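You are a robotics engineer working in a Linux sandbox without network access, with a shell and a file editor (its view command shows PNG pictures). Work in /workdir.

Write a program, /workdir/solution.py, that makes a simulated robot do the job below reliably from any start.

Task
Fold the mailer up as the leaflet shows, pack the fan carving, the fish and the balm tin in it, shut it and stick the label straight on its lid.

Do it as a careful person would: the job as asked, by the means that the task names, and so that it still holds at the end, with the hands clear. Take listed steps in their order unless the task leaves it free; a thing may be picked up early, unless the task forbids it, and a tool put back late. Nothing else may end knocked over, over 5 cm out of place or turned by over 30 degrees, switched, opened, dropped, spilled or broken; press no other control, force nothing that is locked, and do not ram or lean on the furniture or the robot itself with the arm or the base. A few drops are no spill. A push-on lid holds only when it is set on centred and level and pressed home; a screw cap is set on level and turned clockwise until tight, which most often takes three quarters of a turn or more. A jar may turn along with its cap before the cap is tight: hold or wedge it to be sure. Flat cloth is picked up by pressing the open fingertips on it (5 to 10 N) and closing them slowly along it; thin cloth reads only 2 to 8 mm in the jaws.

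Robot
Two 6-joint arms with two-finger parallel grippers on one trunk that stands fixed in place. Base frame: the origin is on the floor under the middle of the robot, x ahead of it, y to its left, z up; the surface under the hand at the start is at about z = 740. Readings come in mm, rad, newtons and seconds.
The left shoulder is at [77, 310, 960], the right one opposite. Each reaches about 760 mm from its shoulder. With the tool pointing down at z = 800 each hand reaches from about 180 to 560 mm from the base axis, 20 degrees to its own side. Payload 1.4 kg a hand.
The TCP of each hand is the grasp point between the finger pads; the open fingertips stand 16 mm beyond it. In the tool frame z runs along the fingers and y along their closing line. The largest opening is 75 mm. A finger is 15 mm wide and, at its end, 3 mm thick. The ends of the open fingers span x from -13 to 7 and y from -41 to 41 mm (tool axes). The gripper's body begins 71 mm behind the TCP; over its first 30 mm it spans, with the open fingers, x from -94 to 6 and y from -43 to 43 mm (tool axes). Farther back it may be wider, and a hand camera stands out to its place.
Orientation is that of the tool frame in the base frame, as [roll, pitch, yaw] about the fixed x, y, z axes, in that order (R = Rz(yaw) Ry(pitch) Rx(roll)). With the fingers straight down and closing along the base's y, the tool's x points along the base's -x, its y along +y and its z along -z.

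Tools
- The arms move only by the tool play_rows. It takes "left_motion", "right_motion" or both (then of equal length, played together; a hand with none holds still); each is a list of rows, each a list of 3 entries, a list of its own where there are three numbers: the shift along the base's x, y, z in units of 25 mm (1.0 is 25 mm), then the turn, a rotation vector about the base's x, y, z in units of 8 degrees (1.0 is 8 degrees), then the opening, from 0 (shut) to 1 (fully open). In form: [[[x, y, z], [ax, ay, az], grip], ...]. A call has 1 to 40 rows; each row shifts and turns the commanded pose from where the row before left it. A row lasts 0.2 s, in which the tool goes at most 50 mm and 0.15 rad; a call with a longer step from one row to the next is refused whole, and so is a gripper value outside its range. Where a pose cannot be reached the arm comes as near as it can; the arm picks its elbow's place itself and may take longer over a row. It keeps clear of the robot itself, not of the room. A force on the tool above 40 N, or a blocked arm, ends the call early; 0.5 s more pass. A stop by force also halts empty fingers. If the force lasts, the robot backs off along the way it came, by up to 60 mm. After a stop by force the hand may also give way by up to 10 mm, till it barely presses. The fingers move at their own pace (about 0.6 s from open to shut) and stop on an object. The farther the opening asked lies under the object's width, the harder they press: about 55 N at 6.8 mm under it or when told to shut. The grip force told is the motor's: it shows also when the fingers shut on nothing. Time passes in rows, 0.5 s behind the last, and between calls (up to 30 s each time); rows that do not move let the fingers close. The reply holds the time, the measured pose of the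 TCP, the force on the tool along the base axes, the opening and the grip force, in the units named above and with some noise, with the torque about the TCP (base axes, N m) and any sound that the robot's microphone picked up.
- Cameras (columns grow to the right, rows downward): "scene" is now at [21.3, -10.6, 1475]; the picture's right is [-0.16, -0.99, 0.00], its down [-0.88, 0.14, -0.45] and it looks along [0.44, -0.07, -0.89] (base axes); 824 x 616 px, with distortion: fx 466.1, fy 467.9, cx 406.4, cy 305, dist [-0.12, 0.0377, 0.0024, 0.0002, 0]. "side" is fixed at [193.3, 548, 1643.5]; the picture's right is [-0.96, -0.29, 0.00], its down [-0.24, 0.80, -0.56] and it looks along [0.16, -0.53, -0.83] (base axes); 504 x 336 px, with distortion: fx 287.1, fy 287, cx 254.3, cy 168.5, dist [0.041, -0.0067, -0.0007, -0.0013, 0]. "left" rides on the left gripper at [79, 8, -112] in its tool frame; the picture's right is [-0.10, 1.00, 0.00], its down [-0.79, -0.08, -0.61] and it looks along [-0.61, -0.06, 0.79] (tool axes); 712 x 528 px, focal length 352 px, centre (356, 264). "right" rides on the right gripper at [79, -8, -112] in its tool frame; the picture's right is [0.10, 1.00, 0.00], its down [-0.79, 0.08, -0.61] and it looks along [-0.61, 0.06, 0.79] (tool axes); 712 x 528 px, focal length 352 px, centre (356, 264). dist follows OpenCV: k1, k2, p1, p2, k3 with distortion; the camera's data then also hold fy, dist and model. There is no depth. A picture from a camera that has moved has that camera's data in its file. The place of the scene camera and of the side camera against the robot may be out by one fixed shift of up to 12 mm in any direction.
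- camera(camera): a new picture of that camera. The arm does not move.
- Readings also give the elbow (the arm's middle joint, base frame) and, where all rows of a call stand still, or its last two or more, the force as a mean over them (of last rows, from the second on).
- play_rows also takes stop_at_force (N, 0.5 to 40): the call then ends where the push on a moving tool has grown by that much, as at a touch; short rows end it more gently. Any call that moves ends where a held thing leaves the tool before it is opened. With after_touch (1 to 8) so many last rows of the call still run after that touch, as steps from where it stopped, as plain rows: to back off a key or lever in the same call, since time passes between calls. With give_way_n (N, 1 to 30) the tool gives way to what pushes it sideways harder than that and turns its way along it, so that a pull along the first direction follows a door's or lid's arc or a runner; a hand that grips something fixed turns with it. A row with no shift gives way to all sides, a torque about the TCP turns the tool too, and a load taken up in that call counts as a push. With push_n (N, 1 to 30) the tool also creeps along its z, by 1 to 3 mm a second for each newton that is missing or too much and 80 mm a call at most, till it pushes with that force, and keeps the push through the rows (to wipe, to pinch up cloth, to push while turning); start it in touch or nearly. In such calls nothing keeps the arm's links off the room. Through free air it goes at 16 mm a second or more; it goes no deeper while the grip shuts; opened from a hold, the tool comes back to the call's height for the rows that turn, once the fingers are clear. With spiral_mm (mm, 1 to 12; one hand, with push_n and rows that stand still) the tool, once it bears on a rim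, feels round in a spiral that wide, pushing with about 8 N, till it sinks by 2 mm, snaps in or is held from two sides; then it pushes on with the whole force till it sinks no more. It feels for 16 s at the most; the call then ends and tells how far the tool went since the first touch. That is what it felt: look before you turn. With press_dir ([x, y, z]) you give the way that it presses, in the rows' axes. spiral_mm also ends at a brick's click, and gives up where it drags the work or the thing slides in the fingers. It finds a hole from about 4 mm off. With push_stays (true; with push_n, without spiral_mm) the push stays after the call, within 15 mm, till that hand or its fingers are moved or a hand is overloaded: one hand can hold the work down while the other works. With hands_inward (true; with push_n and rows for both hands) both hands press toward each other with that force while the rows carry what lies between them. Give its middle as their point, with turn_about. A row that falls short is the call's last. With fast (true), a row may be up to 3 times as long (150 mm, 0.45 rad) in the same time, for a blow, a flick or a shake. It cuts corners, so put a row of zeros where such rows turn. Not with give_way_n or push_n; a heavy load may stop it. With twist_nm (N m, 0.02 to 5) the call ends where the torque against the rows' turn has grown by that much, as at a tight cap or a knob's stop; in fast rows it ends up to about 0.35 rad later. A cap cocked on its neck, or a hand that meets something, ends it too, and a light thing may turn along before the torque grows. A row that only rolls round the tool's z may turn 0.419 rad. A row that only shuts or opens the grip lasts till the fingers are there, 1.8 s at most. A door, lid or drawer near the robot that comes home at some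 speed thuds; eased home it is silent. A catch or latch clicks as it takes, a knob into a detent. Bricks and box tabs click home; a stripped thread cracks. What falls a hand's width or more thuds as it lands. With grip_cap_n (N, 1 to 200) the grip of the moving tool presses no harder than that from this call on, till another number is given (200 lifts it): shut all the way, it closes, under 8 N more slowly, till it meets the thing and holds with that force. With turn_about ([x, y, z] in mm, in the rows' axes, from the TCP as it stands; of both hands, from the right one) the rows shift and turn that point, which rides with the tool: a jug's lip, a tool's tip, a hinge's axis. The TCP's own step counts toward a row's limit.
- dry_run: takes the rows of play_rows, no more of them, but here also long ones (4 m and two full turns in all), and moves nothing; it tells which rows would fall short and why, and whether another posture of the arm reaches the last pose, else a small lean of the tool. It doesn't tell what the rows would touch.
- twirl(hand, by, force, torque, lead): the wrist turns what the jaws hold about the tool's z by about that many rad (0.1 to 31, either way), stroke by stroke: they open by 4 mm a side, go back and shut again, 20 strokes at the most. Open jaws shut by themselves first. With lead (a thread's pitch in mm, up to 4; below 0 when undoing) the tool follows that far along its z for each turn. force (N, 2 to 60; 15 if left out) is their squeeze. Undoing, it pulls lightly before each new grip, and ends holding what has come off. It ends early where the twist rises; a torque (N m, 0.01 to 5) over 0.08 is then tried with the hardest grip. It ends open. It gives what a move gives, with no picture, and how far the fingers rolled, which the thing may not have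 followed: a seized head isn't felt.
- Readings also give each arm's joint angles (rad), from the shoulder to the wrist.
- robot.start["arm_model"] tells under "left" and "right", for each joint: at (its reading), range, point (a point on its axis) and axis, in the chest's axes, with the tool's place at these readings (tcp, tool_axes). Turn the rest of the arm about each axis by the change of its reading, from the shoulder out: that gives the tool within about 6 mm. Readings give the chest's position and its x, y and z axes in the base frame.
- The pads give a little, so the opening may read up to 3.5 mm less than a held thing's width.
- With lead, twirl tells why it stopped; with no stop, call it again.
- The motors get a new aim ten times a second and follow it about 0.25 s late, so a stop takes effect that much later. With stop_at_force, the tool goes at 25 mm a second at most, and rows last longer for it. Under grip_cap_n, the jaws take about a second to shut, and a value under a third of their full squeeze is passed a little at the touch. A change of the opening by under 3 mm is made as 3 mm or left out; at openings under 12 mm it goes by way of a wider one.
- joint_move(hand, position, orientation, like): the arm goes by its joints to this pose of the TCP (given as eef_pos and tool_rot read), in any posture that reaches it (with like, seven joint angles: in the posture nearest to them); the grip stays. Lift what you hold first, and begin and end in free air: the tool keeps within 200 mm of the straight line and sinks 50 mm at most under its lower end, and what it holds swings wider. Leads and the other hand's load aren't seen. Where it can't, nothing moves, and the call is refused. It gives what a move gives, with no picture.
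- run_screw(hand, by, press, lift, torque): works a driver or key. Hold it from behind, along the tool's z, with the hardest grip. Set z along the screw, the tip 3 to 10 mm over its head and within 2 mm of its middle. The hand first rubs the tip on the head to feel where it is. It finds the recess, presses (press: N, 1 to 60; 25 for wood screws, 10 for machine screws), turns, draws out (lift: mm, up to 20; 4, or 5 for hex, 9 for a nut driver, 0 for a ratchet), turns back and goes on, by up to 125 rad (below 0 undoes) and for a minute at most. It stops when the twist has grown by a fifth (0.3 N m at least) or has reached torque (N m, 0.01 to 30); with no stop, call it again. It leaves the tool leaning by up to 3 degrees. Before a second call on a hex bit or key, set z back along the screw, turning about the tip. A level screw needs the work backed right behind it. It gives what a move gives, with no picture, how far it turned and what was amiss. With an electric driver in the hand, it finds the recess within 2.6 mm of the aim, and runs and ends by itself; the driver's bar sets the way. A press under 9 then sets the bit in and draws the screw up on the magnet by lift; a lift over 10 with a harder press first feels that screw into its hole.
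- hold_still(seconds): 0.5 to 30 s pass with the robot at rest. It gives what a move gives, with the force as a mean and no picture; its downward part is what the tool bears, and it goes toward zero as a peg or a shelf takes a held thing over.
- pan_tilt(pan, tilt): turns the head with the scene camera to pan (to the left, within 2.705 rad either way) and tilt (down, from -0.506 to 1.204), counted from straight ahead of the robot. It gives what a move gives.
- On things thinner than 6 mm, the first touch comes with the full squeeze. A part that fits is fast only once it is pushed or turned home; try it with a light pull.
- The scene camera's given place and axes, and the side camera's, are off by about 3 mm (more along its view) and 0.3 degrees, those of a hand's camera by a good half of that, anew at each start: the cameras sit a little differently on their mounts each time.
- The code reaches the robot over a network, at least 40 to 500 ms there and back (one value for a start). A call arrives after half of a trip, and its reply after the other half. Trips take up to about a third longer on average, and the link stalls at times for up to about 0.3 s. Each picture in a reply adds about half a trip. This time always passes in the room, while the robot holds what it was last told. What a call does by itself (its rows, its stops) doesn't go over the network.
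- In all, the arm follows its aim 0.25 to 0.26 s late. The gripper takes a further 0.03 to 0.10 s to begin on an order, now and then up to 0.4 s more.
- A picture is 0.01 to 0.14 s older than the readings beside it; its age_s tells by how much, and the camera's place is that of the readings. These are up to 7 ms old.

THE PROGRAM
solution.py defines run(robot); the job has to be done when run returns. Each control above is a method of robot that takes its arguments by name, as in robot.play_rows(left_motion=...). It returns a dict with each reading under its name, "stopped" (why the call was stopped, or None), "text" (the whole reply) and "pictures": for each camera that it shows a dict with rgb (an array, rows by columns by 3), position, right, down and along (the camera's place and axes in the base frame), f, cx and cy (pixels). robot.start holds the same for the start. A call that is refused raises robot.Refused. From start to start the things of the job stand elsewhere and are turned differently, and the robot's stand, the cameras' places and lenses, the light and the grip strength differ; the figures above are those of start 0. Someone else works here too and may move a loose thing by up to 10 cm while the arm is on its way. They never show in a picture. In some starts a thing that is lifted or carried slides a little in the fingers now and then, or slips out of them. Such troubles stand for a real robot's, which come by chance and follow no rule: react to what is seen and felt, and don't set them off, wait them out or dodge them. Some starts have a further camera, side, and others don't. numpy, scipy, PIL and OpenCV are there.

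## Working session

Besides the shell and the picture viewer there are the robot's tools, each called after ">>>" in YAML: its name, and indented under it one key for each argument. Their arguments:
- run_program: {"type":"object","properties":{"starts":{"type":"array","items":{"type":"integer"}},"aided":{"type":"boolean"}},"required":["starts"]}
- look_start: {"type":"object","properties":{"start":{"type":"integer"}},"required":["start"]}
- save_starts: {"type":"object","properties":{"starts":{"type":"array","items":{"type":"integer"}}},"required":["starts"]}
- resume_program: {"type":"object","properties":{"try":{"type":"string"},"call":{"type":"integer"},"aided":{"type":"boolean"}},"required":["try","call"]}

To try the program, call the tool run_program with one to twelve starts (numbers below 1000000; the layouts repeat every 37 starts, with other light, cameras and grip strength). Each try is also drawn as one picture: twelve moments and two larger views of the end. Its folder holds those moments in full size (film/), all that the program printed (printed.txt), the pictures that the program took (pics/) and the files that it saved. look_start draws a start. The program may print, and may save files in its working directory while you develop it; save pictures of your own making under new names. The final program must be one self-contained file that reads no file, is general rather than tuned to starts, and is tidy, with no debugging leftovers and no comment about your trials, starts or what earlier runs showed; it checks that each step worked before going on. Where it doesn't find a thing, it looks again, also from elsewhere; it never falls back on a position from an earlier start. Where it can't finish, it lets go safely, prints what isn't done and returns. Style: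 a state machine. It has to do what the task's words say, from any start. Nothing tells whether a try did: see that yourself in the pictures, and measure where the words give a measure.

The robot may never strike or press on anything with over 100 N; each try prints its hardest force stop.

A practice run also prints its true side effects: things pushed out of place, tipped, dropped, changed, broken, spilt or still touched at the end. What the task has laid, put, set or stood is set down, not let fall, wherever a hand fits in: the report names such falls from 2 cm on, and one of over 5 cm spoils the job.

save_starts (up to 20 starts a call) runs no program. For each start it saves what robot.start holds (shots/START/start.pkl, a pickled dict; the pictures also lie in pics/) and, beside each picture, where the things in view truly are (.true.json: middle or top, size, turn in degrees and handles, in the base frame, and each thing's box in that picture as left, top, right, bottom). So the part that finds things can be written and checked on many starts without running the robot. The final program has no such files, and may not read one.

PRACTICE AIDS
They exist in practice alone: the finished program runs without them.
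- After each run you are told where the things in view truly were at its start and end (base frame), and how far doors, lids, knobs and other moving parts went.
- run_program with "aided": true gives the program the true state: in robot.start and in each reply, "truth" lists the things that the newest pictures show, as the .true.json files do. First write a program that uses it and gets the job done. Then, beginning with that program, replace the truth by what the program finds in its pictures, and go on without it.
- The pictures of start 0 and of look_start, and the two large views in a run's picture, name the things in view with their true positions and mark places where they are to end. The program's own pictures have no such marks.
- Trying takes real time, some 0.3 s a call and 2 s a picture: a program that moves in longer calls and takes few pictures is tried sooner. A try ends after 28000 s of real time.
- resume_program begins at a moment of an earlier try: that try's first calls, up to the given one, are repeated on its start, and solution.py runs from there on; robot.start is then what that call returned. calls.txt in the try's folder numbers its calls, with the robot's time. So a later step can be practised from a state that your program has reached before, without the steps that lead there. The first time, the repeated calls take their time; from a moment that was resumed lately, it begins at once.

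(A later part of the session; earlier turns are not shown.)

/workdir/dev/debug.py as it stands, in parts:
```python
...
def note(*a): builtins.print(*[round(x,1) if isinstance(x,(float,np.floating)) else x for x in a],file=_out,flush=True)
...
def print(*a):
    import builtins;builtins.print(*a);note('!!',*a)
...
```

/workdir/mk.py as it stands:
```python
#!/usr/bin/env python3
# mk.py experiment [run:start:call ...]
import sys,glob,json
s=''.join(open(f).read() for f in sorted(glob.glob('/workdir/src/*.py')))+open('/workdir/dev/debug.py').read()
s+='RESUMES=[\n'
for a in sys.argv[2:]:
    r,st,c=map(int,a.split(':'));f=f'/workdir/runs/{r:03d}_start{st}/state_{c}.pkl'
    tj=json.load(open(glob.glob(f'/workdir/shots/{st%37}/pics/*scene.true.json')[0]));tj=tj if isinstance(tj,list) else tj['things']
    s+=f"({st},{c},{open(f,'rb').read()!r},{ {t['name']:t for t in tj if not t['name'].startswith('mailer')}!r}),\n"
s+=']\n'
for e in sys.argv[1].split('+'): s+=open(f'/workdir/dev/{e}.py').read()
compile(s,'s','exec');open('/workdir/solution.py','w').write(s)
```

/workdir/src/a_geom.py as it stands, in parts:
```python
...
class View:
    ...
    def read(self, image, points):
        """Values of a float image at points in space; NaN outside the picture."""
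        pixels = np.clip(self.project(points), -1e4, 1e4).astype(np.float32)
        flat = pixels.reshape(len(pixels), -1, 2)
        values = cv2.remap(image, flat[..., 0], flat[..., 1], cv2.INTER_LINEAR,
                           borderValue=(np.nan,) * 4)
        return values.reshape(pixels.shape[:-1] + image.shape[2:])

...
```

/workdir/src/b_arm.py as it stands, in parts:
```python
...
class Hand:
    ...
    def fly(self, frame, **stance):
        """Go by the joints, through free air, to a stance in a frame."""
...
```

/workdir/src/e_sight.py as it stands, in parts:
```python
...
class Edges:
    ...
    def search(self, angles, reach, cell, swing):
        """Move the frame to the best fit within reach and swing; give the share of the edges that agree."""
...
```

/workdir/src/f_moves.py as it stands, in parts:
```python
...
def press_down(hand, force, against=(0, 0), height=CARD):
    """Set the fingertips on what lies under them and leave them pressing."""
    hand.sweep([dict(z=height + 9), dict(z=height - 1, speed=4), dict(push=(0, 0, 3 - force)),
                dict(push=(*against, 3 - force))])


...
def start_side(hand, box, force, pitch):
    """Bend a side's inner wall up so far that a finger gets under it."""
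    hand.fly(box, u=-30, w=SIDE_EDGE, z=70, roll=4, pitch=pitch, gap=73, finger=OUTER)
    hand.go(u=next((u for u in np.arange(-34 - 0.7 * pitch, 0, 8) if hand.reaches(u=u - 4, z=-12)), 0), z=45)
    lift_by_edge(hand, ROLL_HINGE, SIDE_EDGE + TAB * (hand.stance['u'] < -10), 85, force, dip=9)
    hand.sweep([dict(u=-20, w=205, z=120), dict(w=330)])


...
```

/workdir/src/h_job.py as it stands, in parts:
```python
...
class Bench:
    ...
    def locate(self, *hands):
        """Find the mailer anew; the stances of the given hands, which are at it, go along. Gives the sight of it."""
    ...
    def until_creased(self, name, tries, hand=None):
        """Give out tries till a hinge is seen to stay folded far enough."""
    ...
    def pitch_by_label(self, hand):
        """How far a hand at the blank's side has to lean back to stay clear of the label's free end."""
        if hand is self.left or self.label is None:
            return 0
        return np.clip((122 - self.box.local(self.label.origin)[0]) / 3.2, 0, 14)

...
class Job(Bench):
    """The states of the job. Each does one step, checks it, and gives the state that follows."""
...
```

```bash
cd /workdir && for r in 092_start32 087_start28 093_start32; do echo == $r; sed -n '/-> crease_flaps/,/crease_ear/p' runs/$r/out.txt | grep -v "NEAR\|LOC\|start_side" | awk '/touch_down/{last=$0;next} {if(last){print last;last=""} print}' | grep -v "feel_edge.* \(19\|20\|21\|18\)\.[0-9 ]*\] miss" | sed 's/gap.*| \[[^]]*\] -[0-9.]* 0//' | cut -c1-125 | head -48; done; sed -n 1,22p src/c_flat.py
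```

```text
== 092_start32
== saved 130 -> crease_flaps t128
132 crease_flaps* r t131 at [ -0.5 201.  110.6] miss [-0.5  1.   0.6] F [ 0.7  0.3 -2.2] p-0  Rt=1
134 crease_flaps* l t135 at [-15.4  48.9  89.9] miss [-0.4  0.9 -0.1] F [ 3.7 -3.1 -0.6] p5  Rt=1
136 press_down l t138 at [-17.2  49.2   1.4] miss [-2.2  1.2 -0.4] F [-2.4  3.5 20.6] p5  Rt=1
150 touch_down r t148 at [-45.8 260.6  -0.2] miss [-1.8 -0.4  2.5] F [ 1.8  0.  10.9] p1  Rt=1
152 feel_edge r t151 at [-46.  257.3  -0.9] miss [-2.   4.3  2.7] F [-0.6 -9.9 12.4] p1  
154 feel_edge r t152 at [-46.  252.5  -0.1] miss [-2.  -0.5  2.5] F [ 4.1 -5.8  6. ] p1  
156 feel_edge r t153 at [-46.3 249.4   0. ] miss [-2.3 -3.6  1.8] F [-1.6 -7.   0.6] p1  
158 feel_edge r t155 at [-46.3 249.3   0.3] miss [-2.3 -3.7  1.1] F [-2.1 -8.6 -0.6] p1  
160 feel_edge r t156 at [-46.4 249.3   0.3] miss [-2.4 -3.7  0.2] F [-1.4 -7.8 -0.5] p1  
162 feel_edge r t157 at [-46.  249.3   1.3] miss [-2.  -3.7  0.3] F [-1.  -7.9 -1.8] p1  
166 lift_by_edge r t166 at [-42.7 180.8  71. ] miss [ 1.3 -0.6 -4.3] F [-3.4 -1.2  0.6] p2  Ri=-1 Ro=1 Rt=-1
168 lift_by_edge r t167 at [-43.7 191.5  84.7] miss [0.3 0.1 0.3] F [-0.5 -0.2 -3.1] p2  Ri=-1 Ro=1 Rt=-1
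172 FIT right inner=4/-1;
185 touch_down r t180 at [-45.5 261.5  -0.3] miss [-1.5  0.5  2.3] F [1.8 0.8 9.6] p1  Ri=-1 Ro=1 Rt=-1
187 feel_edge r t183 at [-45.5 257.7  -0.9] miss [-1.5  4.7  2.5] F [  0.  -10.6  14.3] p1  
189 feel_edge r t184 at [-45.7 251.   -0.2] miss [-1.7 -2.   2.3] F [-1.2 -6.5  6.8] p1  
191 feel_edge r t185 at [-45.8 250.   -0.1] miss [-1.8 -3.   1.6] F [-3.5 -5.3  1.5] p1  
193 feel_edge r t187 at [-45.9 250.1   0.3] miss [-1.9 -2.9  1. ] F [-1.5 -6.2 -0.6] p1  
195 feel_edge r t188 at [-45.9 250.    0.6] miss [-1.9 -3.   0.4] F [-1.2 -5.1 -1.2] p1  
199 lift_by_edge r t196 at [-42.3 181.1  70.6] miss [ 1.7 -0.5 -5.2] F [-4.2 -2.1  0.7] p2  
201 lift_by_edge r t198 at [-43.  193.   84.3] miss [ 1.   1.4 -0.8] F [ 1.3  0.9 -2.5] p1  
205 FIT right inner=3/-0;
218 touch_down r t211 at [-45.4 261.5  -0.6] miss [-1.4  0.5  1.9] F [ 0.9  0.5 13.5] p1  
220 feel_edge r t214 at [-45.4 257.6  -0.9] miss [-1.4  4.6  2.4] F [ -0.4 -10.7  13.2] p1  
222 feel_edge r t215 at [-45.8 252.2   0. ] miss [-1.8 -0.8  2.4] F [ 2.6 -6.   4.4] p1  
224 feel_edge r t216 at [-45.7 250.2   0.2] miss [-1.7 -2.8  1.7] F [-3.5 -5.7  0.2] p0  
226 feel_edge r t218 at [-45.7 250.1   0.4] miss [-1.7 -2.9  1. ] F [ 1.7 -6.1 -0.3] p0  
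230 lift_by_edge r t226 at [-43.7 180.5  71.3] miss [ 0.3 -1.  -4.4] F [-3.1 -2.  -0.1] p1  Ri=-1 Ro=1 Rt=-1
232 lift_by_edge r t227 at [-44.2 191.9  83.7] miss [-0.2  0.3 -1.2] F [ 0.1  1.4 -3.8] p1  Ri=-1 Ro=1 Rt=-1
236 FIT right inner=4/-1;
249 touch_down r t240 at [-45.9 261.8  -0.4] miss [-1.9  0.8  2.1] F [-1.1  0.9 10.5] p1  Ri=-1 Ro=1 Rt=-1
251 feel_edge r t243 at [-46.  257.8  -0.9] miss [-2.   4.8  2.4] F [ 0.9 -9.4 13.7] p1  
253 feel_edge r t244 at [-46.3 252.7  -0.3] miss [-2.3 -0.3  2.1] F [ 0.5 -5.7  6.3] p1  
255 feel_edge r t246 at [-46.5 250.7   0.2] miss [-2.5 -2.3  1.7] F [-3.2 -6.3  1.5] p1  
257 feel_edge r t247 at [-46.5 250.7   0.4] miss [-2.5 -2.3  1. ] F [-1.4 -6.1 -1.8] p0  
259 feel_edge r t248 at [-46.5 250.4   0.5] miss [-2.5 -2.6  0.2] F [-0.5 -7.1 -1.9] p0  
263 lift_by_edge r t257 at [-43.  181.2  72.2] miss [ 1.  -0.4 -4. ] F [-4.2 -1.3  0.3] p1  
265 lift_by_edge r t258 at [-43.7 190.9  86.3] miss [ 0.3 -0.8  0.9] F [ 0.4  1.2 -2.9] p1  
269 FIT right inner=3/-0;
276 feel_edge r t267 at [-47.4 260.   22.2] miss [-3.4 -1.   2.2] F [-0.2  0.7  2.5] p1  
282 touch_down r t271 at [-46.5 260.9  -0.3] miss [-2.5 -0.1  2.7] F [-1.9  2.7 11.3] p1  
284 feel_edge r t274 at [-46.8 256.8  -0.9] miss [-2.8  3.8  2.9] F [ 0.9 -8.9 14.5] p0  
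286 feel_edge r t275 at [-46.7 255.7  -0.2] miss [-2.7  2.7  2.7] F [ 0.3 -6.9  5.2] p0  
288 feel_edge r t277 at [-46.9 249.7   0.2] miss [-2.9 -3.3  2.2] F [ 1.1 -5.6  2.8] p0  
290 feel_edge r t278 at [-46.8 249.6   0.3] miss [-2.8 -3.4  1.4] F [ 1.9 -6.   0.5] p0  
292 feel_edge r t279 at [-47.  249.5   0.3] miss [-3.  -3.5  0.5] F [ 3.  -5.4  0. ] p0  
294 feel_edge r t281 at [-46.9 249.6   0.7] miss [-2.9 -3.4 -0. ] F [ 0.1 -6.7 -1.8] p0  
== 087_start28
== saved 81 -> crease_flaps t81
83 crease_flaps* r t84 at [  1.  201.9 109.5] miss [ 1.   1.9 -0.5] F [ 0.1 -0.1  2.3] p0  
85 crease_flaps* l t89 at [-16.   48.9  90.6] miss [-1.   0.9  0.6] F [-4.4  3.7 -0.1] p5  
87 press_down l t91 at [-18.3  49.4   0.4] miss [-3.3  1.4 -1.4] F [-2.2  4.3 21.4] p5  
101 touch_down r t100 at [-43.7 259.9  -0.2] miss [ 0.3 -0.1  1.9] F [-0.1  0.9 13.4] p5  
103 feel_edge r t102 at [-44.4 256.2  -0.5] miss [-0.4  3.2  2.4] F [-1.7 -7.8 12.1] p5  
105 feel_edge r t103 at [-45.1 254.1   0.1] miss [-1.1  1.1  2. ] F [-0.4 -6.2  6.4] p5  
107 feel_edge r t104 at [-44.9 252.9   0.2] miss [-0.9 -0.1  1.3] F [ 0.3 -5.6  4.6] p5  
109 feel_edge r t105 at [-45.1 252.6   0.3] miss [-1.1 -0.4  0.5] F [-2.1 -5.2  2.6] p5  
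111 feel_edge r t106 at [-44.7 252.2   0.6] miss [-0.7 -0.8 -0.1] F [-1.1 -6.  -1.6] p5  
113 feel_edge r t108 at [-44.6 252.2   1.1] miss [-0.6 -0.8 -0.5] F [ 0.6 -6.3 -2.9] p5  
117 lift_by_edge r t116 at [-47.9 182.5  75.6] miss [-3.9  0.7 -2.7] F [ 2.2  0.4 -0.4] p4  
119 lift_by_edge r t117 at [-43.5 192.   87.6] miss [0.5 0.  0.2] F [ 0.7  0.7 -2.9] p5  
123 FIT right inner=6/0;
136 touch_down r t128 at [-44.2 260.1  -0.2] miss [-0.2  0.1  2.1] F [-0.4 -0.3 11.2] p5  
138 feel_edge r t130 at [-45.  256.7  -0.4] miss [-1.   3.7  2.6] F [-1.2 -8.9  9.7] p4  
140 feel_edge r t132 at [-45.2 253.6   0.2] miss [-1.2  0.6  2.4] F [-0.5 -5.5  6.1] p4  
142 feel_edge r t133 at [-45.1 252.9   0.2] miss [-1.1 -0.1  1.5] F [-3.6 -6.3  2.6] p4  
144 feel_edge r t134 at [-45.  253.    0.5] miss [-1.  -0.   0.9] F [ 1.  -8.5 -0.7] p4  
146 feel_edge r t135 at [-45.  253.2   0.6] miss [-1.   0.2  0.1] F [ 1.8 -7.1 -0.6] p4  
148 feel_edge r t136 at [-45.  252.8   1.1] miss [-1.  -0.2 -0.3] F [ 1.3 -7.6 -2.6] p4  
152 lift_by_edge r t144 at [-48.6 181.3  74.7] miss [-4.6 -0.5 -4.1] F [ 0.1  0.2 -2.1] p4  Ri=8 Rt=-2
154 lift_by_edge r t145 at [-43.9 191.5  87.7] miss [ 0.1 -0.6 -0.2] F [ 0.9  0.9 -3.4] p5  Ri=8 Rt=-2
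158 FIT right inner=9/8;
171 touch_down r t156 at [-44.6 259.7  -0.1] miss [-0.6 -0.3  2.6] F [ 1.1 -0.4 11.6] p5  Ri=8 Rt=-2
173 feel_edge r t159 at [-45.4 255.5  -0.3] miss [-1.4  2.5  3.2] F [-0.2 -9.7 10.2] p4  Ri=8 Rt=-2
175 feel_edge r t160 at [-46.1 254.1   0. ] miss [-2.1  1.1  2.6] F [ 0.3 -5.8  5.9] p4  Ri=8 Rt=-2
177 feel_edge r t161 at [-45.9 252.    0.2] miss [-1.9 -1.   1.9] F [ 0.4 -4.7  3.9] p4  Ri=8 Rt=-2
179 feel_edge r t162 at [-45.8 251.8   0.3] miss [-1.8 -1.2  1. ] F [ 0.5 -5.2  2.9] p4  Ri=8 Rt=-2
181 feel_edge r t163 at [-46.  251.3   0.8] miss [-2.  -1.7  0.7] F [ 2.8 -6.8 -0.7] p4  Ri=8 Rt=-1
185 lift_by_edge r t171 at [-45.  185.2  75.7] miss [-1.   3.5 -1.7] F [ 1.6 -1.4 -2.2] p5  Ri=66 Ro=7 Rt=13
187 lift_by_edge r t172 at [-44.  193.2  88.1] miss [0.  1.4 1.5] F [ 2.3  0.6 -2.8] p5  Ri=56 Ro=14 Rt=9
191 FIT right inner=30/30;
193 crease_ear* r t178 at [-86.3 160.   80.4] miss [-2.3 -0.   0.4] F [ 1.1 -0.4  1. ] p-14  Ri=30 Rt=-1
== 093_start32
== saved 173 -> crease_flaps t154
175 crease_flaps* r t158 at [  0.  202.6 110.5] miss [0.  2.6 0.5] F [ 0.1  0.8 -3. ] p-0  Rt=1
177 crease_flaps* l t162 at [-15.1  47.9  88.8] miss [-0.1 -0.1 -1.2] F [ 3.8 -3.4 -0.3] p5  Rt=1
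179 press_down l t165 at [-16.8  49.2   0.8] miss [-1.8  1.2 -1. ] F [-4.3  5.4 24.7] p5  Rt=1
193 touch_down r t175 at [-39.3 262.4  -0.3] miss [-2.1  1.4  1.5] F [-0.5  1.  10.3] p4  Rt=1
195 feel_edge r t178 at [-39.1 257.5  -0.5] miss [-2.   4.5  2.1] F [-0.6 -7.3  8.5] p4  Rt=1
197 feel_edge r t179 at [-39.2 251.8   0.2] miss [-2.1 -1.2  2. ] F [ 1.1 -5.7  0.8] p4  Rt=1
199 feel_edge r t180 at [-39.3 249.5   0.3] miss [-2.2 -3.5  1.1] F [-2.8 -5.3  0.4] p4  Rt=1
201 feel_edge r t182 at [-39.2 249.5   0.7] miss [-2.1 -3.5  0.7] F [-1.1 -6.2 -0.7] p4  Rt=1
205 lift_by_edge r t190 at [-38.3 186.2  71.7] miss [-1.1  4.7 -3.7] F [-3.7 -3.1  0.7] p4  Ri=70 Ro=1 Rt=13
207 lift_by_edge r t192 at [-37.3 193.9  85. ] miss [-0.1  2.3  0.4] F [ 0.   0.  -3.5] p4  Ri=58 Ro=11 Rt=9
211 FIT right inner=33/33;
213 crease_ear* r t198 at [-82.8 160.5  80.9] miss [1.2 0.5 0.9] F [-0.4  0.2  2. ] p-14  Ri=33

# ---------------------------------------------------------------- the flat blank

OUTLINE = [(322, 0), (322, 63), (319.3, 73), (312, 80.3), (302, 83), (255, 83), (255, 88),
           (247.3, 88), (225, 150.8), (187.5, 150.8), (165, 135), (149, 118), (140.3, 103),
           (137, 88.5), (133, 95), (129.5, 129.5), (116, 152.5), (63, 152.5), (63, 173), (59, 173),
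           (56.5, 250), (-56.5, 250), (-59, 173), (-63, 173), (-63, 152.5), (-116, 152.5),
           (-129.5, 129.5), (-132, 96), (-134.5, 96), (-134.5, 12)]
CREASES = [((61.5, 0), (61.5, 92)), ((-61.5, 0), (-61.5, 92)), ((134.6, 0), (134.6, 84)),
           ((254.4, 0), (254.4, 80)), ((-15, 98.2), (15, 98.2)), ((68, 95), (128, 95)),
           ((-68, 95), (-128, 95)), ((142, 87.3), (244, 87.3))]


def blank_marks(spacing=12):
    """Points on the blank's outline and creases, their normals, and which are creases."""
    marks = []
    for crease, lines in enumerate((zip(OUTLINE, OUTLINE[1:]), CREASES)):
        for start, end in np.array(list(lines), float):
            along = unit(end - start)
            count = int(np.linalg.norm(end - start) / spacing + 0.3)
            for index in range(count):
                u, v = start + (end - start) * (index + 0.5) / count
```

```bash
cd /workdir && cat > /tmp/s.py <<'E'
import glob,re,numpy as np
np.set_printoptions(precision=2,suppress=True,linewidth=200)
R=[]
for f in sorted(glob.glob('/workdir/runs/0[89]*_start*/out.txt')):
    if f[14:17]<'082': continue
    L=open(f).read().split('\n');k={};fe=td=None;ins=False
    vec=lambda l,key:np.array(re.search(key+r' \[([^]]*)\]',l)[1].split(),float)
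    for i,l in enumerate(L):
        if 'start_side*' in l: ins=True;lift=None
        if not ins: continue
        if 'touch_down' in l: td=l
        if 'feel_edge' in l: fe=l
        if 'lift_by_edge' in l and not lift: lift=l
        m=re.search(r'FIT (\w+) inner=(\d+)/(-?\d+)',l)
        if m and lift:
            ins=False;s=m[1];n=k.get(s,0);k[s]=n+1;sg=1 if s=='left' else -1;c=s[0].upper()
            A=dict(re.findall(r'(\w+)=(-?\d+)',lift))
            R.append((sg,n,(15,18,12)[n%3],int(m[3]),sg*vec(fe,'F')[1],vec(fe,'F')[2],vec(fe,'at')[2]-vec(td,'at')[2],vec(fe,'miss')[1],float(re.search(r' p(-?\d+)',fe)[1]),*[int(A.get(c+x,0)) for x in 'ito'],vec(td,'F')[2],vec(fe,'at')[0]))
R=np.array(R);ok=R[:,3]>=22;print(len(R),ok.mean())
for sg in(-1,1):
    for n in range(5): m=(R[:,0]==sg)&(R[:,1]==n);print('side',sg,'try',n,m.sum(),ok[m].mean().round(2) if m.any() else '')
for c,nm in((4,'Fy'),(5,'Fz'),(6,'dz'),(7,'missw'),(8,'pitch'),(12,'tdF'),(13,'u')):
    q=np.percentile(R[:,c],[0,20,40,60,80,100]);print(nm,q,np.array([ok[(R[:,c]>=a)&(R[:,c]<=b)].mean() for a,b in zip(q,q[1:])]))
for F in(12,15,18):
    m=~ok&(R[:,2]==F);print(F,'fail modes',sorted(map(tuple,R[m][:,9:12].astype(int).tolist())))
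E
python3 /tmp/s.py
```

```text
282 0.6702127659574468
side -1 try 0 95 0.66
side -1 try 1 32 0.72
side -1 try 2 8 0.5
side -1 try 3 4 0.5
side -1 try 4 2 0.0
side 1 try 0 95 0.76
side 1 try 1 23 0.52
side 1 try 2 11 0.73
side 1 try 3 3 0.67
side 1 try 4 1 1.0
Fy [ 2.8  5.2  6.1  6.8  7.7 12.3] [0.64 0.67 0.68 0.67 0.68]
Fz [-4.6 -3.2 -2.8 -1.9 -0.6  5.3] [0.62 0.68 0.71 0.63 0.69]
dz [0.8 0.9 1.  1.2 1.5 2.8] [0.76 0.62 0.66 0.64 0.64]
missw [-8.2 -4.6 -3.6 -2.7 -1.9  0.6] [0.73 0.68 0.55 0.69 0.72]
pitch [-2. -1.  0.  0.  0. 14.] [0.65 0.7  0.73 0.73 0.68]
tdF [ 1.7   8.3   9.8  11.6  13.58 23.  ] [0.69 0.72 0.81 0.63 0.53]
u [-49.2  -45.48 -44.7  -43.74 -34.92  -3.6 ] [0.47 0.67 0.81 0.77 0.68]
12 fail modes [(-1, -1, 1), (-1, -1, 1), (-1, -1, 1), (0, -1, 0), (0, -1, 1), (0, 0, 1), (1, -2, 0), (1, -2, 1), (1, -1, 1)]
15 fail modes [(-1, -1, 1), (-1, -1, 1), (-1, -1, 1), (-1, -1, 1), (-1, -1, 1), (-1, -1, 1), (0, -1, 0), (0, -1, 0), (0, -1, 0), (0, -1, 0), (0, -1, 1), (0, -1, 1), (0, -1, 1), (0, -1, 1), (0, -1, 1), (0, -1, 1), (0, -1, 1), (0, 0, 0), (0, 0, 0), (0, 0, 0), (0, 0, 0), (0, 0, 1), (0, 0, 1), (1, -2, 0), (1, -2, 0), (1, -2, 0), (1, -2, 0), (1, -2, 1), (1, -2, 1), (1, -2, 1), (1, -2, 1), (1, -1, 0), (1, 1, 0), (2, -2, 0), (2, -2, 0), (2, -2, 0), (2, -2, 0), (2, -2, 0), (2, -2, 0), (2, -2, 0), (2, -2, 0), (2, -2, 0), (2, -2, 0), (2, -2, 0), (2, -2, 0), (2, -2, 0), (2, -2, 0), (2, -1, 0), (3, -2, 0), (3, -1, 0), (4, -1, 0), (4, -1, 0), (4, -1, 0), (5, -2, 0), (6, -2, 0), (7, -1, 0), (7, -1, 0), (7, -1, 0), (8, -1, 0), (9, -1, 0)]
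18 fail modes [(0, -1, 0), (0, -1, 0), (0, -1, 0), (0, -1, 0), (0, -1, 1), (0, 0, 0), (0, 0, 0), (0, 0, 0), (1, -2, 0), (1, -2, 0), (1, -1, 0), (2, -2, 0), (2, -2, 0), (2, -2, 0), (2, -2, 0), (2, -2, 0), (2, -1, 0), (3, -2, 0), (4, -2, 0), (4, -2, 0), (5, -2, 0), (7, -1, 0), (8, -2, 0), (38, 17, 21)]
```

```bash
cd /workdir && cat > dev/inner.py <<'E'
VARIANTS=[(23,0),(23,6),(27,0),(18,8)]
def crease_flaps(self):
    for hand in (self.right,):
        holder=hand.other
        hand.fly(self.box, u=0, w=200, z=110)
        holder.fly(self.box, u=-15, w=48, z=90, heading=85, pitch=30, gap=74)
        press_down(holder, 20, (0, -4));self.locate()
        with suppress(Failed):
            for force,more in self.until_creased(hand.name+' inner',VARIANTS,hand):
                note('VARIANT',force,more);start_side(hand,self.box,force,max(self.pitch_by_label(hand),more))
Job.crease_flaps=crease_flaps
E
./mk.py inner
```

```text
(no output)
```

>>> run_program:
  starts: [143,139,32,28,102,14]
  aided: true

```text
start 143: the program ran to its end; ended at 183 s after 170 calls; force stops 0; side effects: parcel is still touched; picture: runs/098_start143/film.png
truly, at the start (base frame, mm): mailer middle [345.0, -70.0, 741.0], turned -76.0 degrees; fan carving middle [537.0, 268.0, 757.0], turned -89.0 degrees; mailer inside top [349.0, -69.0, 743.0], turned -76.0 degrees; fish middle [457.0, 268.0, 757.0], turned -89.0 degrees; balm tin middle [377.0, 266.0, 757.0], turned -89.0 degrees; label middle [463.0, -379.0, 815.0], turned -90.0 degrees; mailer front wall middle [251.0, -94.0, 741.0], turned to 0.0 degrees (shut 90.0, open 0.0); mailer right front ear middle [282.0, -212.0, 741.0], turned to -0.0 degrees (shut 90.0, open 0.0); mailer right outer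 wall middle [379.0, -200.0, 741.0], turned to 0.0 degrees (shut 90.0, open 0.0); mailer left inner wall middle [292.0, 138.0, 741.0], turned to 0.0 degrees (shut 90.0, open 0.0); mailer right wall top middle [389.0, -239.0, 741.0], turned to 0.0 degrees (shut 90.0, open 0.0); mailer left wall top middle [302.0, 100.0, 741.0], turned to 0.0 degrees (shut 90.0, open 0.0); mailer back wall middle [440.0, -45.0, 741.0], turned to -0.0 degrees (shut 90.0, open 0.0); mailer right back ear middle [469.0, -164.0, 741.0], turned to 0.0 degrees (shut 90.0, open 0.0); mailer left outer wall middle [312.0, 61.0, 741.0], turned to 0.0 degrees (shut 90.0, open 0.0); mailer left front ear middle [221.0, 25.0, 741.0], turned to -0.0 degrees (shut 90.0, open 0.0)
truly, at the end (base frame, mm): mailer middle [335.0, -63.0, 741.0], turned -87.0 degrees; fan carving middle [537.0, 268.0, 757.0], turned -89.0 degrees; mailer inside top [339.0, -63.0, 743.0], turned -87.0 degrees; fish middle [457.0, 268.0, 757.0], turned -89.0 degrees; balm tin middle [377.0, 266.0, 757.0], turned -89.0 degrees; label middle [463.0, -379.0, 815.0], turned -90.0 degrees; mailer left outer wall middle [327.0, 72.0, 741.0], turned to 0.0 degrees (shut 90.0, open 0.0); mailer front wall middle [238.0, -69.0, 742.0], turned to 0.1 degrees (shut 90.0, open 0.0); mailer left front ear middle [232.0, 54.0, 742.0], turned to 0.0 degrees (shut 90.0, open 0.0); mailer left wall top middle [325.0, 112.0, 742.0], turned to 0.8 degrees (shut 90.0, open 0.0); mailer back wall middle [433.0, -57.0, 741.0], turned to 0.0 degrees (shut 90.0, open 0.0); mailer left back ear middle [425.0, 65.0, 742.0], turned to 0.0 degrees (shut 90.0, open 0.0); mailer right inner wall middle [347.0, -271.0, 761.0], turned to 32.4 degrees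 (shut 90.0, open 0.0); mailer left inner wall middle [323.0, 151.0, 742.0], turned to -0.0 degrees (shut 90.0, open 0.0); mailer right wall top middle [345.0, -238.0, 742.0], turned to -0.2 degrees (shut 90.0, open 0.0); mailer right outer wall middle [343.0, -198.0, 742.0], turned to 0.0 degrees (shut 90.0, open 0.0)
truly, parts that move: mailer front wall turns from 90 (shut) to 0 (open) degrees: 0 at the start, 0 to 0.1 on the way, 0.1 at the end; mailer right front ear turns from 90 (shut) to 0 (open) degrees: -0 at the start, -0 to 0.1 on the way, 0.1 at the end; mailer right outer wall turns from 90 (shut) to 0 (open) degrees: 0 at the start, -0.1 to 0.1 on the way, 0 at the end; mailer left inner wall turns from 90 (shut) to 0 (open) degrees: 0 at the start, 0 to 0 on the way, -0 at the end; mailer right wall top turns from 90 (shut) to 0 (open) degrees: 0 at the start, -0.2 to 11.9 on the way, -0.2 at the end; mailer left wall top turns from 90 (shut) to 0 (open) degrees: 0 at the start, 0 to 0.9 on the way, 0.8 at the end; mailer back wall turns from 90 (shut) to 0 (open) degrees: -0 at the start, -0 to -0 on the way, 0 at the end; mailer right back ear turns from 90 (shut) to 0 (open) degrees: 0 at the start, 0 to 0.1 on the way, 0.1 at the end

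start 139: the program ran to its end; ended at 268 s after 210 calls; force stops 0; side effects: parcel is still touched; picture: runs/098_start139/film.png
truly, at the start (base frame, mm): mailer middle [341.0, -122.0, 741.0], turned -86.0 degrees; fan carving middle [563.0, 209.0, 757.0], turned -92.0 degrees; mailer inside top [345.0, -122.0, 743.0], turned -86.0 degrees; fish middle [483.0, 213.0, 757.0], turned -92.0 degrees; balm tin middle [403.0, 215.0, 757.0], turned -92.0 degrees; label middle [462.0, -435.0, 815.0], turned -90.0 degrees; yellow duster middle [308.0, 366.0, 758.0], its own corners [[218.0, 404.0, 741.0], [199.0, 359.0, 741.0], [398.0, 365.0, 741.0], [348.0, 435.0, 743.0]], 31% lying open; mailer right outer wall middle [351.0, -257.0, 741.0], turned to 0.0 degrees (shut 90.0, open 0.0); mailer right wall top middle [354.0, -297.0, 741.0], turned to 0.0 degrees (shut 90.0, open 0.0); mailer right front ear middle [253.0, -252.0, 741.0], turned to -0.0 degrees (shut 90.0, open 0.0); mailer right back ear middle [446.0, -238.0, 741.0], turned to 0.0 degrees (shut 90.0, open 0.0); mailer front wall middle [243.0, -130.0, 741.0], turned to 0.0 degrees (shut 90.0, open 0.0); mailer back wall middle [439.0, -115.0, 741.0], turned to -0.0 degrees (shut 90.0, open 0.0); mailer right inner wall middle [357.0, -336.0, 741.0], turned to 0.0 degrees (shut 90.0, open 0.0); mailer right lid wing middle [543.0, -222.0, 741.0], turned to 0.0 degrees (shut 90.0, open 0.0); mailer lid middle [535.0, -108.0, 741.0], turned to -0.0 degrees (shut 90.0, open 0.0)
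truly, at the end (base frame, mm): mailer middle [342.0, -124.0, 741.0], turned -86.0 degrees; fan carving middle [563.0, 209.0, 757.0], turned -92.0 degrees; mailer inside top [346.0, -124.0, 743.0], turned -86.0 degrees; fish middle [483.0, 213.0, 757.0], turned -92.0 degrees; balm tin middle [403.0, 215.0, 757.0], turned -92.0 degrees; label middle [462.0, -435.0, 815.0], turned -90.0 degrees; mailer left outer wall middle [333.0, 11.0, 742.0], turned to 0.0 degrees (shut 90.0, open 0.0); mailer front wall middle [245.0, -131.0, 741.0], turned to 0.0 degrees (shut 90.0, open 0.0); mailer left front ear middle [237.0, -8.0, 742.0], turned to 0.0 degrees (shut 90.0, open 0.0); mailer left wall top middle [330.0, 51.0, 742.0], turned to -0.0 degrees (shut 90.0, open 0.0); mailer back wall middle [440.0, -117.0, 741.0], turned to 0.0 degrees (shut 90.0, open 0.0); mailer left back ear middle [430.0, 5.0, 742.0], turned to 0.0 degrees (shut 90.0, open 0.0); mailer right inner wall middle [357.0, -333.0, 760.0], turned to 30.8 degrees (shut 90.0, open 0.0); mailer left inner wall middle [327.0, 90.0, 742.0], turned to -0.0 degrees (shut 90.0, open 0.0); mailer right wall top middle [354.0, -298.0, 742.0], turned to -0.6 degrees (shut 90.0, open 0.0); mailer right outer wall middle [352.0, -259.0, 742.0], turned to 0.2 degrees (shut 90.0, open 0.0)
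truly, parts that move: mailer right outer wall turns from 90 (shut) to 0 (open) degrees: 0 at the start, 0 to 14.5 on the way, 0.2 at the end; mailer right wall top turns from 90 (shut) to 0 (open) degrees: 0 at the start, -1.4 to 12.8 on the way, -0.6 at the end; mailer right front ear turns from 90 (shut) to 0 (open) degrees: -0 at the start, -0 to -0 on the way, 0 at the end; mailer right back ear turns from 90 (shut) to 0 (open) degrees: 0 at the start, 0 to 0 on the way, 0 at the end; mailer front wall turns from 90 (shut) to 0 (open) degrees: 0 at the start, 0 to 0 on the way, 0 at the end; mailer back wall turns from 90 (shut) to 0 (open) degrees: -0 at the start, -0 to -0 on the way, 0 at the end; mailer right inner wall turns from 90 (shut) to 0 (open) degrees: 0 at the start, -0.5 to 64.7 on the way, 30.8 at the end; mailer right lid wing turns from 90 (shut) to 0 (open) degrees: 0 at the start, 0 to 0 on the way, 0 at the end

start 32: the program ran to its end; ended at 283 s after 287 calls; force stops 1, the hardest at 40 N; side effects: parcel is still touched; picture: runs/098_start32/film.png
truly, at the start (base frame, mm): mailer middle [345.0, -69.0, 741.0], turned -76.0 degrees; fan carving middle [537.0, 268.0, 757.0], turned -89.0 degrees; mailer inside top [349.0, -68.0, 743.0], turned -76.0 degrees; fish middle [457.0, 268.0, 757.0], turned -89.0 degrees; balm tin middle [377.0, 267.0, 757.0], turned -89.0 degrees; label middle [463.0, -379.0, 815.0], turned -90.0 degrees; mailer front wall middle [251.0, -94.0, 741.0], turned to 0.0 degrees (shut 90.0, open 0.0); mailer right outer wall middle [379.0, -200.0, 741.0], turned to 0.0 degrees (shut 90.0, open 0.0); mailer right front ear middle [282.0, -212.0, 741.0], turned to -0.0 degrees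 (shut 90.0, open 0.0); mailer back wall middle [440.0, -45.0, 741.0], turned to -0.0 degrees (shut 90.0, open 0.0); mailer left outer wall middle [312.0, 61.0, 741.0], turned to 0.0 degrees (shut 90.0, open 0.0); yellow duster middle [308.0, 416.0, 758.0], its own corners [[218.0, 454.0, 741.0], [199.0, 409.0, 741.0], [398.0, 415.0, 741.0], [348.0, 485.0, 743.0]], 31% lying open; mailer left front ear middle [221.0, 25.0, 741.0], turned to -0.0 degrees (shut 90.0, open 0.0); mailer right wall top middle [389.0, -239.0, 741.0], turned to 0.0 degrees (shut 90.0, open 0.0); mailer right back ear middle [469.0, -164.0, 741.0], turned to 0.0 degrees (shut 90.0, open 0.0); mailer left back ear middle [408.0, 73.0, 741.0], turned to 0.0 degrees (shut 90.0, open 0.0)
truly, at the end (base frame, mm): mailer middle [340.0, -66.0, 741.0], turned -87.0 degrees; fan carving middle [537.0, 268.0, 757.0], turned -89.0 degrees; mailer inside top [343.0, -65.0, 743.0], turned -87.0 degrees; fish middle [457.0, 268.0, 757.0], turned -89.0 degrees; balm tin middle [377.0, 267.0, 757.0], turned -89.0 degrees; label middle [463.0, -379.0, 815.0], turned -90.0 degrees; mailer left outer wall middle [333.0, 69.0, 742.0], turned to 0.0 degrees (shut 90.0, open 0.0); mailer left front ear middle [237.0, 52.0, 742.0], turned to 0.0 degrees (shut 90.0, open 0.0); mailer front wall middle [242.0, -71.0, 742.0], turned to 0.0 degrees (shut 90.0, open 0.0); mailer left wall top middle [330.0, 109.0, 742.0], turned to 0.3 degrees (shut 90.0, open 0.0); mailer left back ear middle [430.0, 62.0, 742.0], turned to 0.0 degrees (shut 90.0, open 0.0); mailer back wall middle [438.0, -61.0, 741.0], turned to 0.0 degrees (shut 90.0, open 0.0); mailer right inner wall middle [350.0, -273.0, 762.0], turned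 to 34.4 degrees (shut 90.0, open 0.0); mailer left inner wall middle [328.0, 148.0, 742.0], turned to -0.0 degrees (shut 90.0, open 0.0); mailer right wall top middle [349.0, -240.0, 742.0], turned to 0.1 degrees (shut 90.0, open 0.0); mailer right outer wall middle [346.0, -200.0, 742.0], turned to 0.0 degrees (shut 90.0, open 0.0)
truly, parts that move: mailer front wall turns from 90 (shut) to 0 (open) degrees: 0 at the start, 0 to 0.1 on the way, 0 at the end; mailer right outer wall turns from 90 (shut) to 0 (open) degrees: 0 at the start, -0.1 to 0.2 on the way, 0 at the end; mailer right front ear turns from 90 (shut) to 0 (open) degrees: -0 at the start, -0 to 0.1 on the way, 0 at the end; mailer back wall turns from 90 (shut) to 0 (open) degrees: -0 at the start, -0 to -0 on the way, 0 at the end; mailer left outer wall turns from 90 (shut) to 0 (open) degrees: 0 at the start, 0 to 0 on the way, 0 at the end; mailer left front ear turns from 90 (shut) to 0 (open) degrees: -0 at the start, -0 to -0 on the way, 0 at the end; mailer right wall top turns from 90 (shut) to 0 (open) degrees: 0 at the start, -0.1 to 9.8 on the way, 0.1 at the end; mailer right back ear turns from 90 (shut) to 0 (open) degrees: 0 at the start, 0 to 0.1 on the way, 0.1 at the end
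Setback in square_blank: stopped in row 1 (right hand): the force on the tool passed its limit at 40 N (the readings are from after the stop); the commanded pose is now the measured one

start 28: the program ran to its end; ended at 146 s after 150 calls; force stops 0; side effects: parcel is still touched; picture: runs/098_start28/film.png
truly, at the start (base frame, mm): mailer middle [341.0, -122.0, 741.0], turned -86.0 degrees; fan carving middle [563.0, 209.0, 757.0], turned -92.0 degrees; mailer inside top [345.0, -122.0, 743.0], turned -86.0 degrees; fish middle [483.0, 213.0, 757.0], turned -92.0 degrees; balm tin middle [403.0, 215.0, 757.0], turned -92.0 degrees; label middle [462.0, -435.0, 815.0], turned -90.0 degrees; mailer front wall middle [243.0, -130.0, 741.0], turned to 0.0 degrees (shut 90.0, open 0.0); mailer back wall middle [439.0, -115.0, 741.0], turned to -0.0 degrees (shut 90.0, open 0.0); mailer right outer wall middle [351.0, -257.0, 741.0], turned to 0.0 degrees (shut 90.0, open 0.0); mailer left outer wall middle [331.0, 12.0, 741.0], turned to 0.0 degrees (shut 90.0, open 0.0); yellow duster middle [308.0, 366.0, 758.0], its own corners [[218.0, 404.0, 741.0], [199.0, 359.0, 741.0], [398.0, 365.0, 741.0], [348.0, 435.0, 743.0]], 31% lying open; mailer right front ear middle [253.0, -252.0, 741.0], turned to -0.0 degrees (shut 90.0, open 0.0); mailer left front ear middle [235.0, -7.0, 741.0], turned to -0.0 degrees (shut 90.0, open 0.0); mailer right back ear middle [446.0, -238.0, 741.0], turned to 0.0 degrees (shut 90.0, open 0.0); mailer left back ear middle [428.0, 7.0, 741.0], turned to 0.0 degrees (shut 90.0, open 0.0); mailer right wall top middle [354.0, -297.0, 741.0], turned to 0.0 degrees (shut 90.0, open 0.0)
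truly, at the end (base frame, mm): mailer middle [341.0, -123.0, 741.0], turned -86.0 degrees; fan carving middle [563.0, 209.0, 757.0], turned -92.0 degrees; mailer inside top [345.0, -123.0, 743.0], turned -86.0 degrees; fish middle [483.0, 213.0, 757.0], turned -92.0 degrees; balm tin middle [403.0, 215.0, 757.0], turned -92.0 degrees; label middle [462.0, -435.0, 815.0], turned -90.0 degrees; mailer left outer wall middle [332.0, 12.0, 742.0], turned to 0.0 degrees (shut 90.0, open 0.0); mailer front wall middle [244.0, -130.0, 741.0], turned to 0.0 degrees (shut 90.0, open 0.0); mailer left front ear middle [236.0, -8.0, 742.0], turned to 0.0 degrees (shut 90.0, open 0.0); mailer left wall top middle [329.0, 51.0, 742.0], turned to -0.0 degrees (shut 90.0, open 0.0); mailer back wall middle [439.0, -116.0, 741.0], turned to 0.0 degrees (shut 90.0, open 0.0); mailer left back ear middle [429.0, 6.0, 742.0], turned to 0.0 degrees (shut 90.0, open 0.0); mailer right inner wall middle [356.0, -332.0, 759.0], turned to 28.8 degrees (shut 90.0, open 0.0); mailer left inner wall middle [326.0, 91.0, 742.0], turned to -0.0 degrees (shut 90.0, open 0.0); mailer right wall top middle [354.0, -297.0, 742.0], turned to -0.8 degrees (shut 90.0, open 0.0); mailer right outer wall middle [351.0, -258.0, 742.0], turned to 0.2 degrees (shut 90.0, open 0.0)
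truly, parts that move: mailer front wall turns from 90 (shut) to 0 (open) degrees: 0 at the start, 0 to 0 on the way, 0 at the end; mailer back wall turns from 90 (shut) to 0 (open) degrees: -0 at the start, -0 to -0 on the way, 0 at the end; mailer right outer wall turns from 90 (shut) to 0 (open) degrees: 0 at the start, 0 to 14.9 on the way, 0.2 at the end; mailer left outer wall turns from 90 (shut) to 0 (open) degrees: 0 at the start, 0 to 0 on the way, 0 at the end; mailer right front ear turns from 90 (shut) to 0 (open) degrees: -0 at the start, -0 to -0 on the way, 0 at the end; mailer left front ear turns from 90 (shut) to 0 (open) degrees: -0 at the start, -0 to -0 on the way, 0 at the end; mailer right back ear turns from 90 (shut) to 0 (open) degrees: 0 at the start, 0 to 0 on the way, 0 at the end; mailer left back ear turns from 90 (shut) to 0 (open) degrees: 0 at the start, 0 to 0 on the way, 0 at the end

start 102: the program ran to its end; ended at 165 s after 183 calls; force stops 0; side effects: parcel is still touched; picture: runs/098_start102/film.png
truly, at the start (base frame, mm): mailer middle [341.0, -122.0, 741.0], turned -86.0 degrees; fan carving middle [563.0, 209.0, 757.0], turned -92.0 degrees; mailer inside top [345.0, -122.0, 743.0], turned -86.0 degrees; fish middle [483.0, 213.0, 757.0], turned -92.0 degrees; balm tin middle [403.0, 215.0, 757.0], turned -92.0 degrees; label middle [462.0, -435.0, 815.0], turned -90.0 degrees; yellow duster middle [308.0, 366.0, 758.0], its own corners [[218.0, 404.0, 741.0], [199.0, 359.0, 741.0], [398.0, 365.0, 741.0], [348.0, 435.0, 743.0]], 31% lying open; mailer front wall middle [243.0, -130.0, 741.0], turned to 0.0 degrees (shut 90.0, open 0.0); mailer right front ear middle [253.0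, -252.0, 741.0], turned to -0.0 degrees (shut 90.0, open 0.0); mailer right outer wall middle [351.0, -257.0, 741.0], turned to 0.0 degrees (shut 90.0, open 0.0); mailer right wall top middle [354.0, -297.0, 741.0], turned to 0.0 degrees (shut 90.0, open 0.0); mailer back wall middle [439.0, -115.0, 741.0], turned to -0.0 degrees (shut 90.0, open 0.0); mailer right back ear middle [446.0, -238.0, 741.0], turned to 0.0 degrees (shut 90.0, open 0.0); mailer right inner wall middle [357.0, -336.0, 741.0], turned to 0.0 degrees (shut 90.0, open 0.0); mailer left front ear middle [235.0, -7.0, 741.0], turned to -0.0 degrees (shut 90.0, open 0.0); mailer left outer wall middle [331.0, 12.0, 741.0], turned to 0.0 degrees (shut 90.0, open 0.0)
truly, at the end (base frame, mm): mailer middle [342.0, -123.0, 741.0], turned -86.0 degrees; fan carving middle [563.0, 209.0, 757.0], turned -92.0 degrees; mailer inside top [346.0, -123.0, 743.0], turned -86.0 degrees; fish middle [483.0, 213.0, 757.0], turned -92.0 degrees; balm tin middle [403.0, 215.0, 757.0], turned -92.0 degrees; label middle [462.0, -435.0, 815.0], turned -90.0 degrees; mailer left outer wall middle [332.0, 12.0, 742.0], turned to 0.0 degrees (shut 90.0, open 0.0); mailer front wall middle [244.0, -130.0, 741.0], turned to 0.0 degrees (shut 90.0, open 0.0); mailer left front ear middle [237.0, -7.0, 742.0], turned to 0.0 degrees (shut 90.0, open 0.0); mailer left wall top middle [329.0, 51.0, 742.0], turned to -0.0 degrees (shut 90.0, open 0.0); mailer back wall middle [440.0, -116.0, 741.0], turned to 0.0 degrees (shut 90.0, open 0.0); mailer left back ear middle [429.0, 6.0, 742.0], turned to 0.0 degrees (shut 90.0, open 0.0); mailer right inner wall middle [357.0, -332.0, 766.0], turned to 20.7 degrees (shut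 90.0, open 0.0); mailer left inner wall middle [327.0, 91.0, 742.0], turned to -0.0 degrees (shut 90.0, open 0.0); mailer right wall top middle [354.0, -297.0, 749.0], turned to -0.3 degrees (shut 90.0, open 0.0); mailer right outer wall middle [351.0, -257.0, 745.0], turned to 5.8 degrees (shut 90.0, open 0.0)
truly, parts that move: mailer front wall turns from 90 (shut) to 0 (open) degrees: 0 at the start, 0 to 0 on the way, 0 at the end; mailer right front ear turns from 90 (shut) to 0 (open) degrees: -0 at the start, -0 to -0 on the way, 0 at the end; mailer right outer wall turns from 90 (shut) to 0 (open) degrees: 0 at the start, 0 to 27.1 on the way, 5.8 at the end; mailer right wall top turns from 90 (shut) to 0 (open) degrees: 0 at the start, -1.7 to 11.7 on the way, -0.3 at the end; mailer back wall turns from 90 (shut) to 0 (open) degrees: -0 at the start, -0 to -0 on the way, 0 at the end; mailer right back ear turns from 90 (shut) to 0 (open) degrees: 0 at the start, 0 to 0 on the way, 0 at the end; mailer right inner wall turns from 90 (shut) to 0 (open) degrees: 0 at the start, 0 to 45.7 on the way, 20.7 at the end; mailer left front ear turns from 90 (shut) to 0 (open) degrees: -0 at the start, -0 to -0 on the way, 0 at the end

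start 14: the program ran to its end; ended at 213 s after 166 calls; force stops 0; side effects: parcel is still touched; picture: runs/098_start14/film.png
truly, at the start (base frame, mm): mailer middle [281.0, -20.0, 741.0], turned -86.0 degrees; fan carving middle [524.0, 304.0, 757.0], turned -94.0 degrees; mailer inside top [285.0, -19.0, 743.0], turned -86.0 degrees; fish middle [445.0, 310.0, 757.0], turned -94.0 degrees; balm tin middle [365.0, 315.0, 757.0], turned -94.0 degrees; label middle [411.0, -349.0, 815.0], turned -86.0 degrees; mailer left inner wall middle [264.0, 194.0, 741.0], turned to 0.0 degrees (shut 90.0, open 0.0); mailer left back ear middle [368.0, 110.0, 741.0], turned to 0.0 degrees (shut 90.0, open 0.0); mailer left wall top middle [267.0, 155.0, 741.0], turned to 0.0 degrees (shut 90.0, open 0.0); order board middle [445.0, 310.0, 744.0], turned -94.0 degrees; mailer left outer wall middle [270.0, 115.0, 741.0], turned to 0.0 degrees (shut 90.0, open 0.0); mailer right outer wall middle [292.0, -154.0, 741.0], turned to 0.0 degrees (shut 90.0, open 0.0); mailer left lid wing middle [466.0, 109.0, 741.0], turned to 0.0 degrees (shut 90.0, open 0.0); mailer right front ear middle [194.0, -150.0, 741.0], turned to -0.0 degrees (shut 90.0, open 0.0); mailer front wall middle [184.0, -27.0, 741.0], turned to 0.0 degrees (shut 90.0, open 0.0); mailer right wall top middle [295.0, -194.0, 741.0], turned to 0.0 degrees (shut 90.0, open 0.0)
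truly, at the end (base frame, mm): mailer middle [284.0, -18.0, 741.0], turned -87.0 degrees; fan carving middle [524.0, 304.0, 757.0], turned -94.0 degrees; mailer inside top [288.0, -18.0, 743.0], turned -87.0 degrees; fish middle [445.0, 310.0, 757.0], turned -94.0 degrees; balm tin middle [365.0, 315.0, 757.0], turned -94.0 degrees; label middle [411.0, -349.0, 815.0], turned -86.0 degrees; mailer left outer wall middle [278.0, 117.0, 742.0], turned to 0.1 degrees (shut 90.0, open 0.0); mailer front wall middle [187.0, -23.0, 741.0], turned to 0.0 degrees (shut 90.0, open 0.0); mailer left front ear middle [182.0, 100.0, 742.0], turned to 0.0 degrees (shut 90.0, open 0.0); mailer left wall top middle [277.0, 156.0, 742.0], turned to 0.3 degrees (shut 90.0, open 0.0); mailer back wall middle [383.0, -14.0, 741.0], turned to 0.0 degrees (shut 90.0, open 0.0); mailer left back ear middle [375.0, 109.0, 742.0], turned to 0.0 degrees (shut 90.0, open 0.0); mailer right inner wall middle [294.0, -228.0, 758.0], turned to 27.0 degrees (shut 90.0, open 0.0); mailer left inner wall middle [275.0, 196.0, 742.0], turned to -0.0 degrees (shut 90.0, open 0.0); mailer right wall top middle [292.0, -193.0, 742.0], turned to -0.8 degrees (shut 90.0, open 0.0); mailer right outer wall middle [291.0, -153.0, 742.0], turned to 0.3 degrees (shut 90.0, open 0.0)
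truly, parts that move: mailer left inner wall turns from 90 (shut) to 0 (open) degrees: 0 at the start, 0 to 0 on the way, -0 at the end; mailer left back ear turns from 90 (shut) to 0 (open) degrees: 0 at the start, 0 to 0 on the way, 0 at the end; mailer left wall top turns from 90 (shut) to 0 (open) degrees: 0 at the start, 0 to 0.4 on the way, 0.3 at the end; mailer left outer wall turns from 90 (shut) to 0 (open) degrees: 0 at the start, 0 to 0.1 on the way, 0.1 at the end; mailer right outer wall turns from 90 (shut) to 0 (open) degrees: 0 at the start, 0 to 14.6 on the way, 0.3 at the end; mailer left lid wing turns from 90 (shut) to 0 (open) degrees: 0 at the start, 0 to 0 on the way, 0 at the end; mailer right front ear turns from 90 (shut) to 0 (open) degrees: -0 at the start, -0 to -0 on the way, 0 at the end; mailer front wall turns from 90 (shut) to 0 (open) degrees: 0 at the start, 0 to 0 on the way, 0 at the end
```

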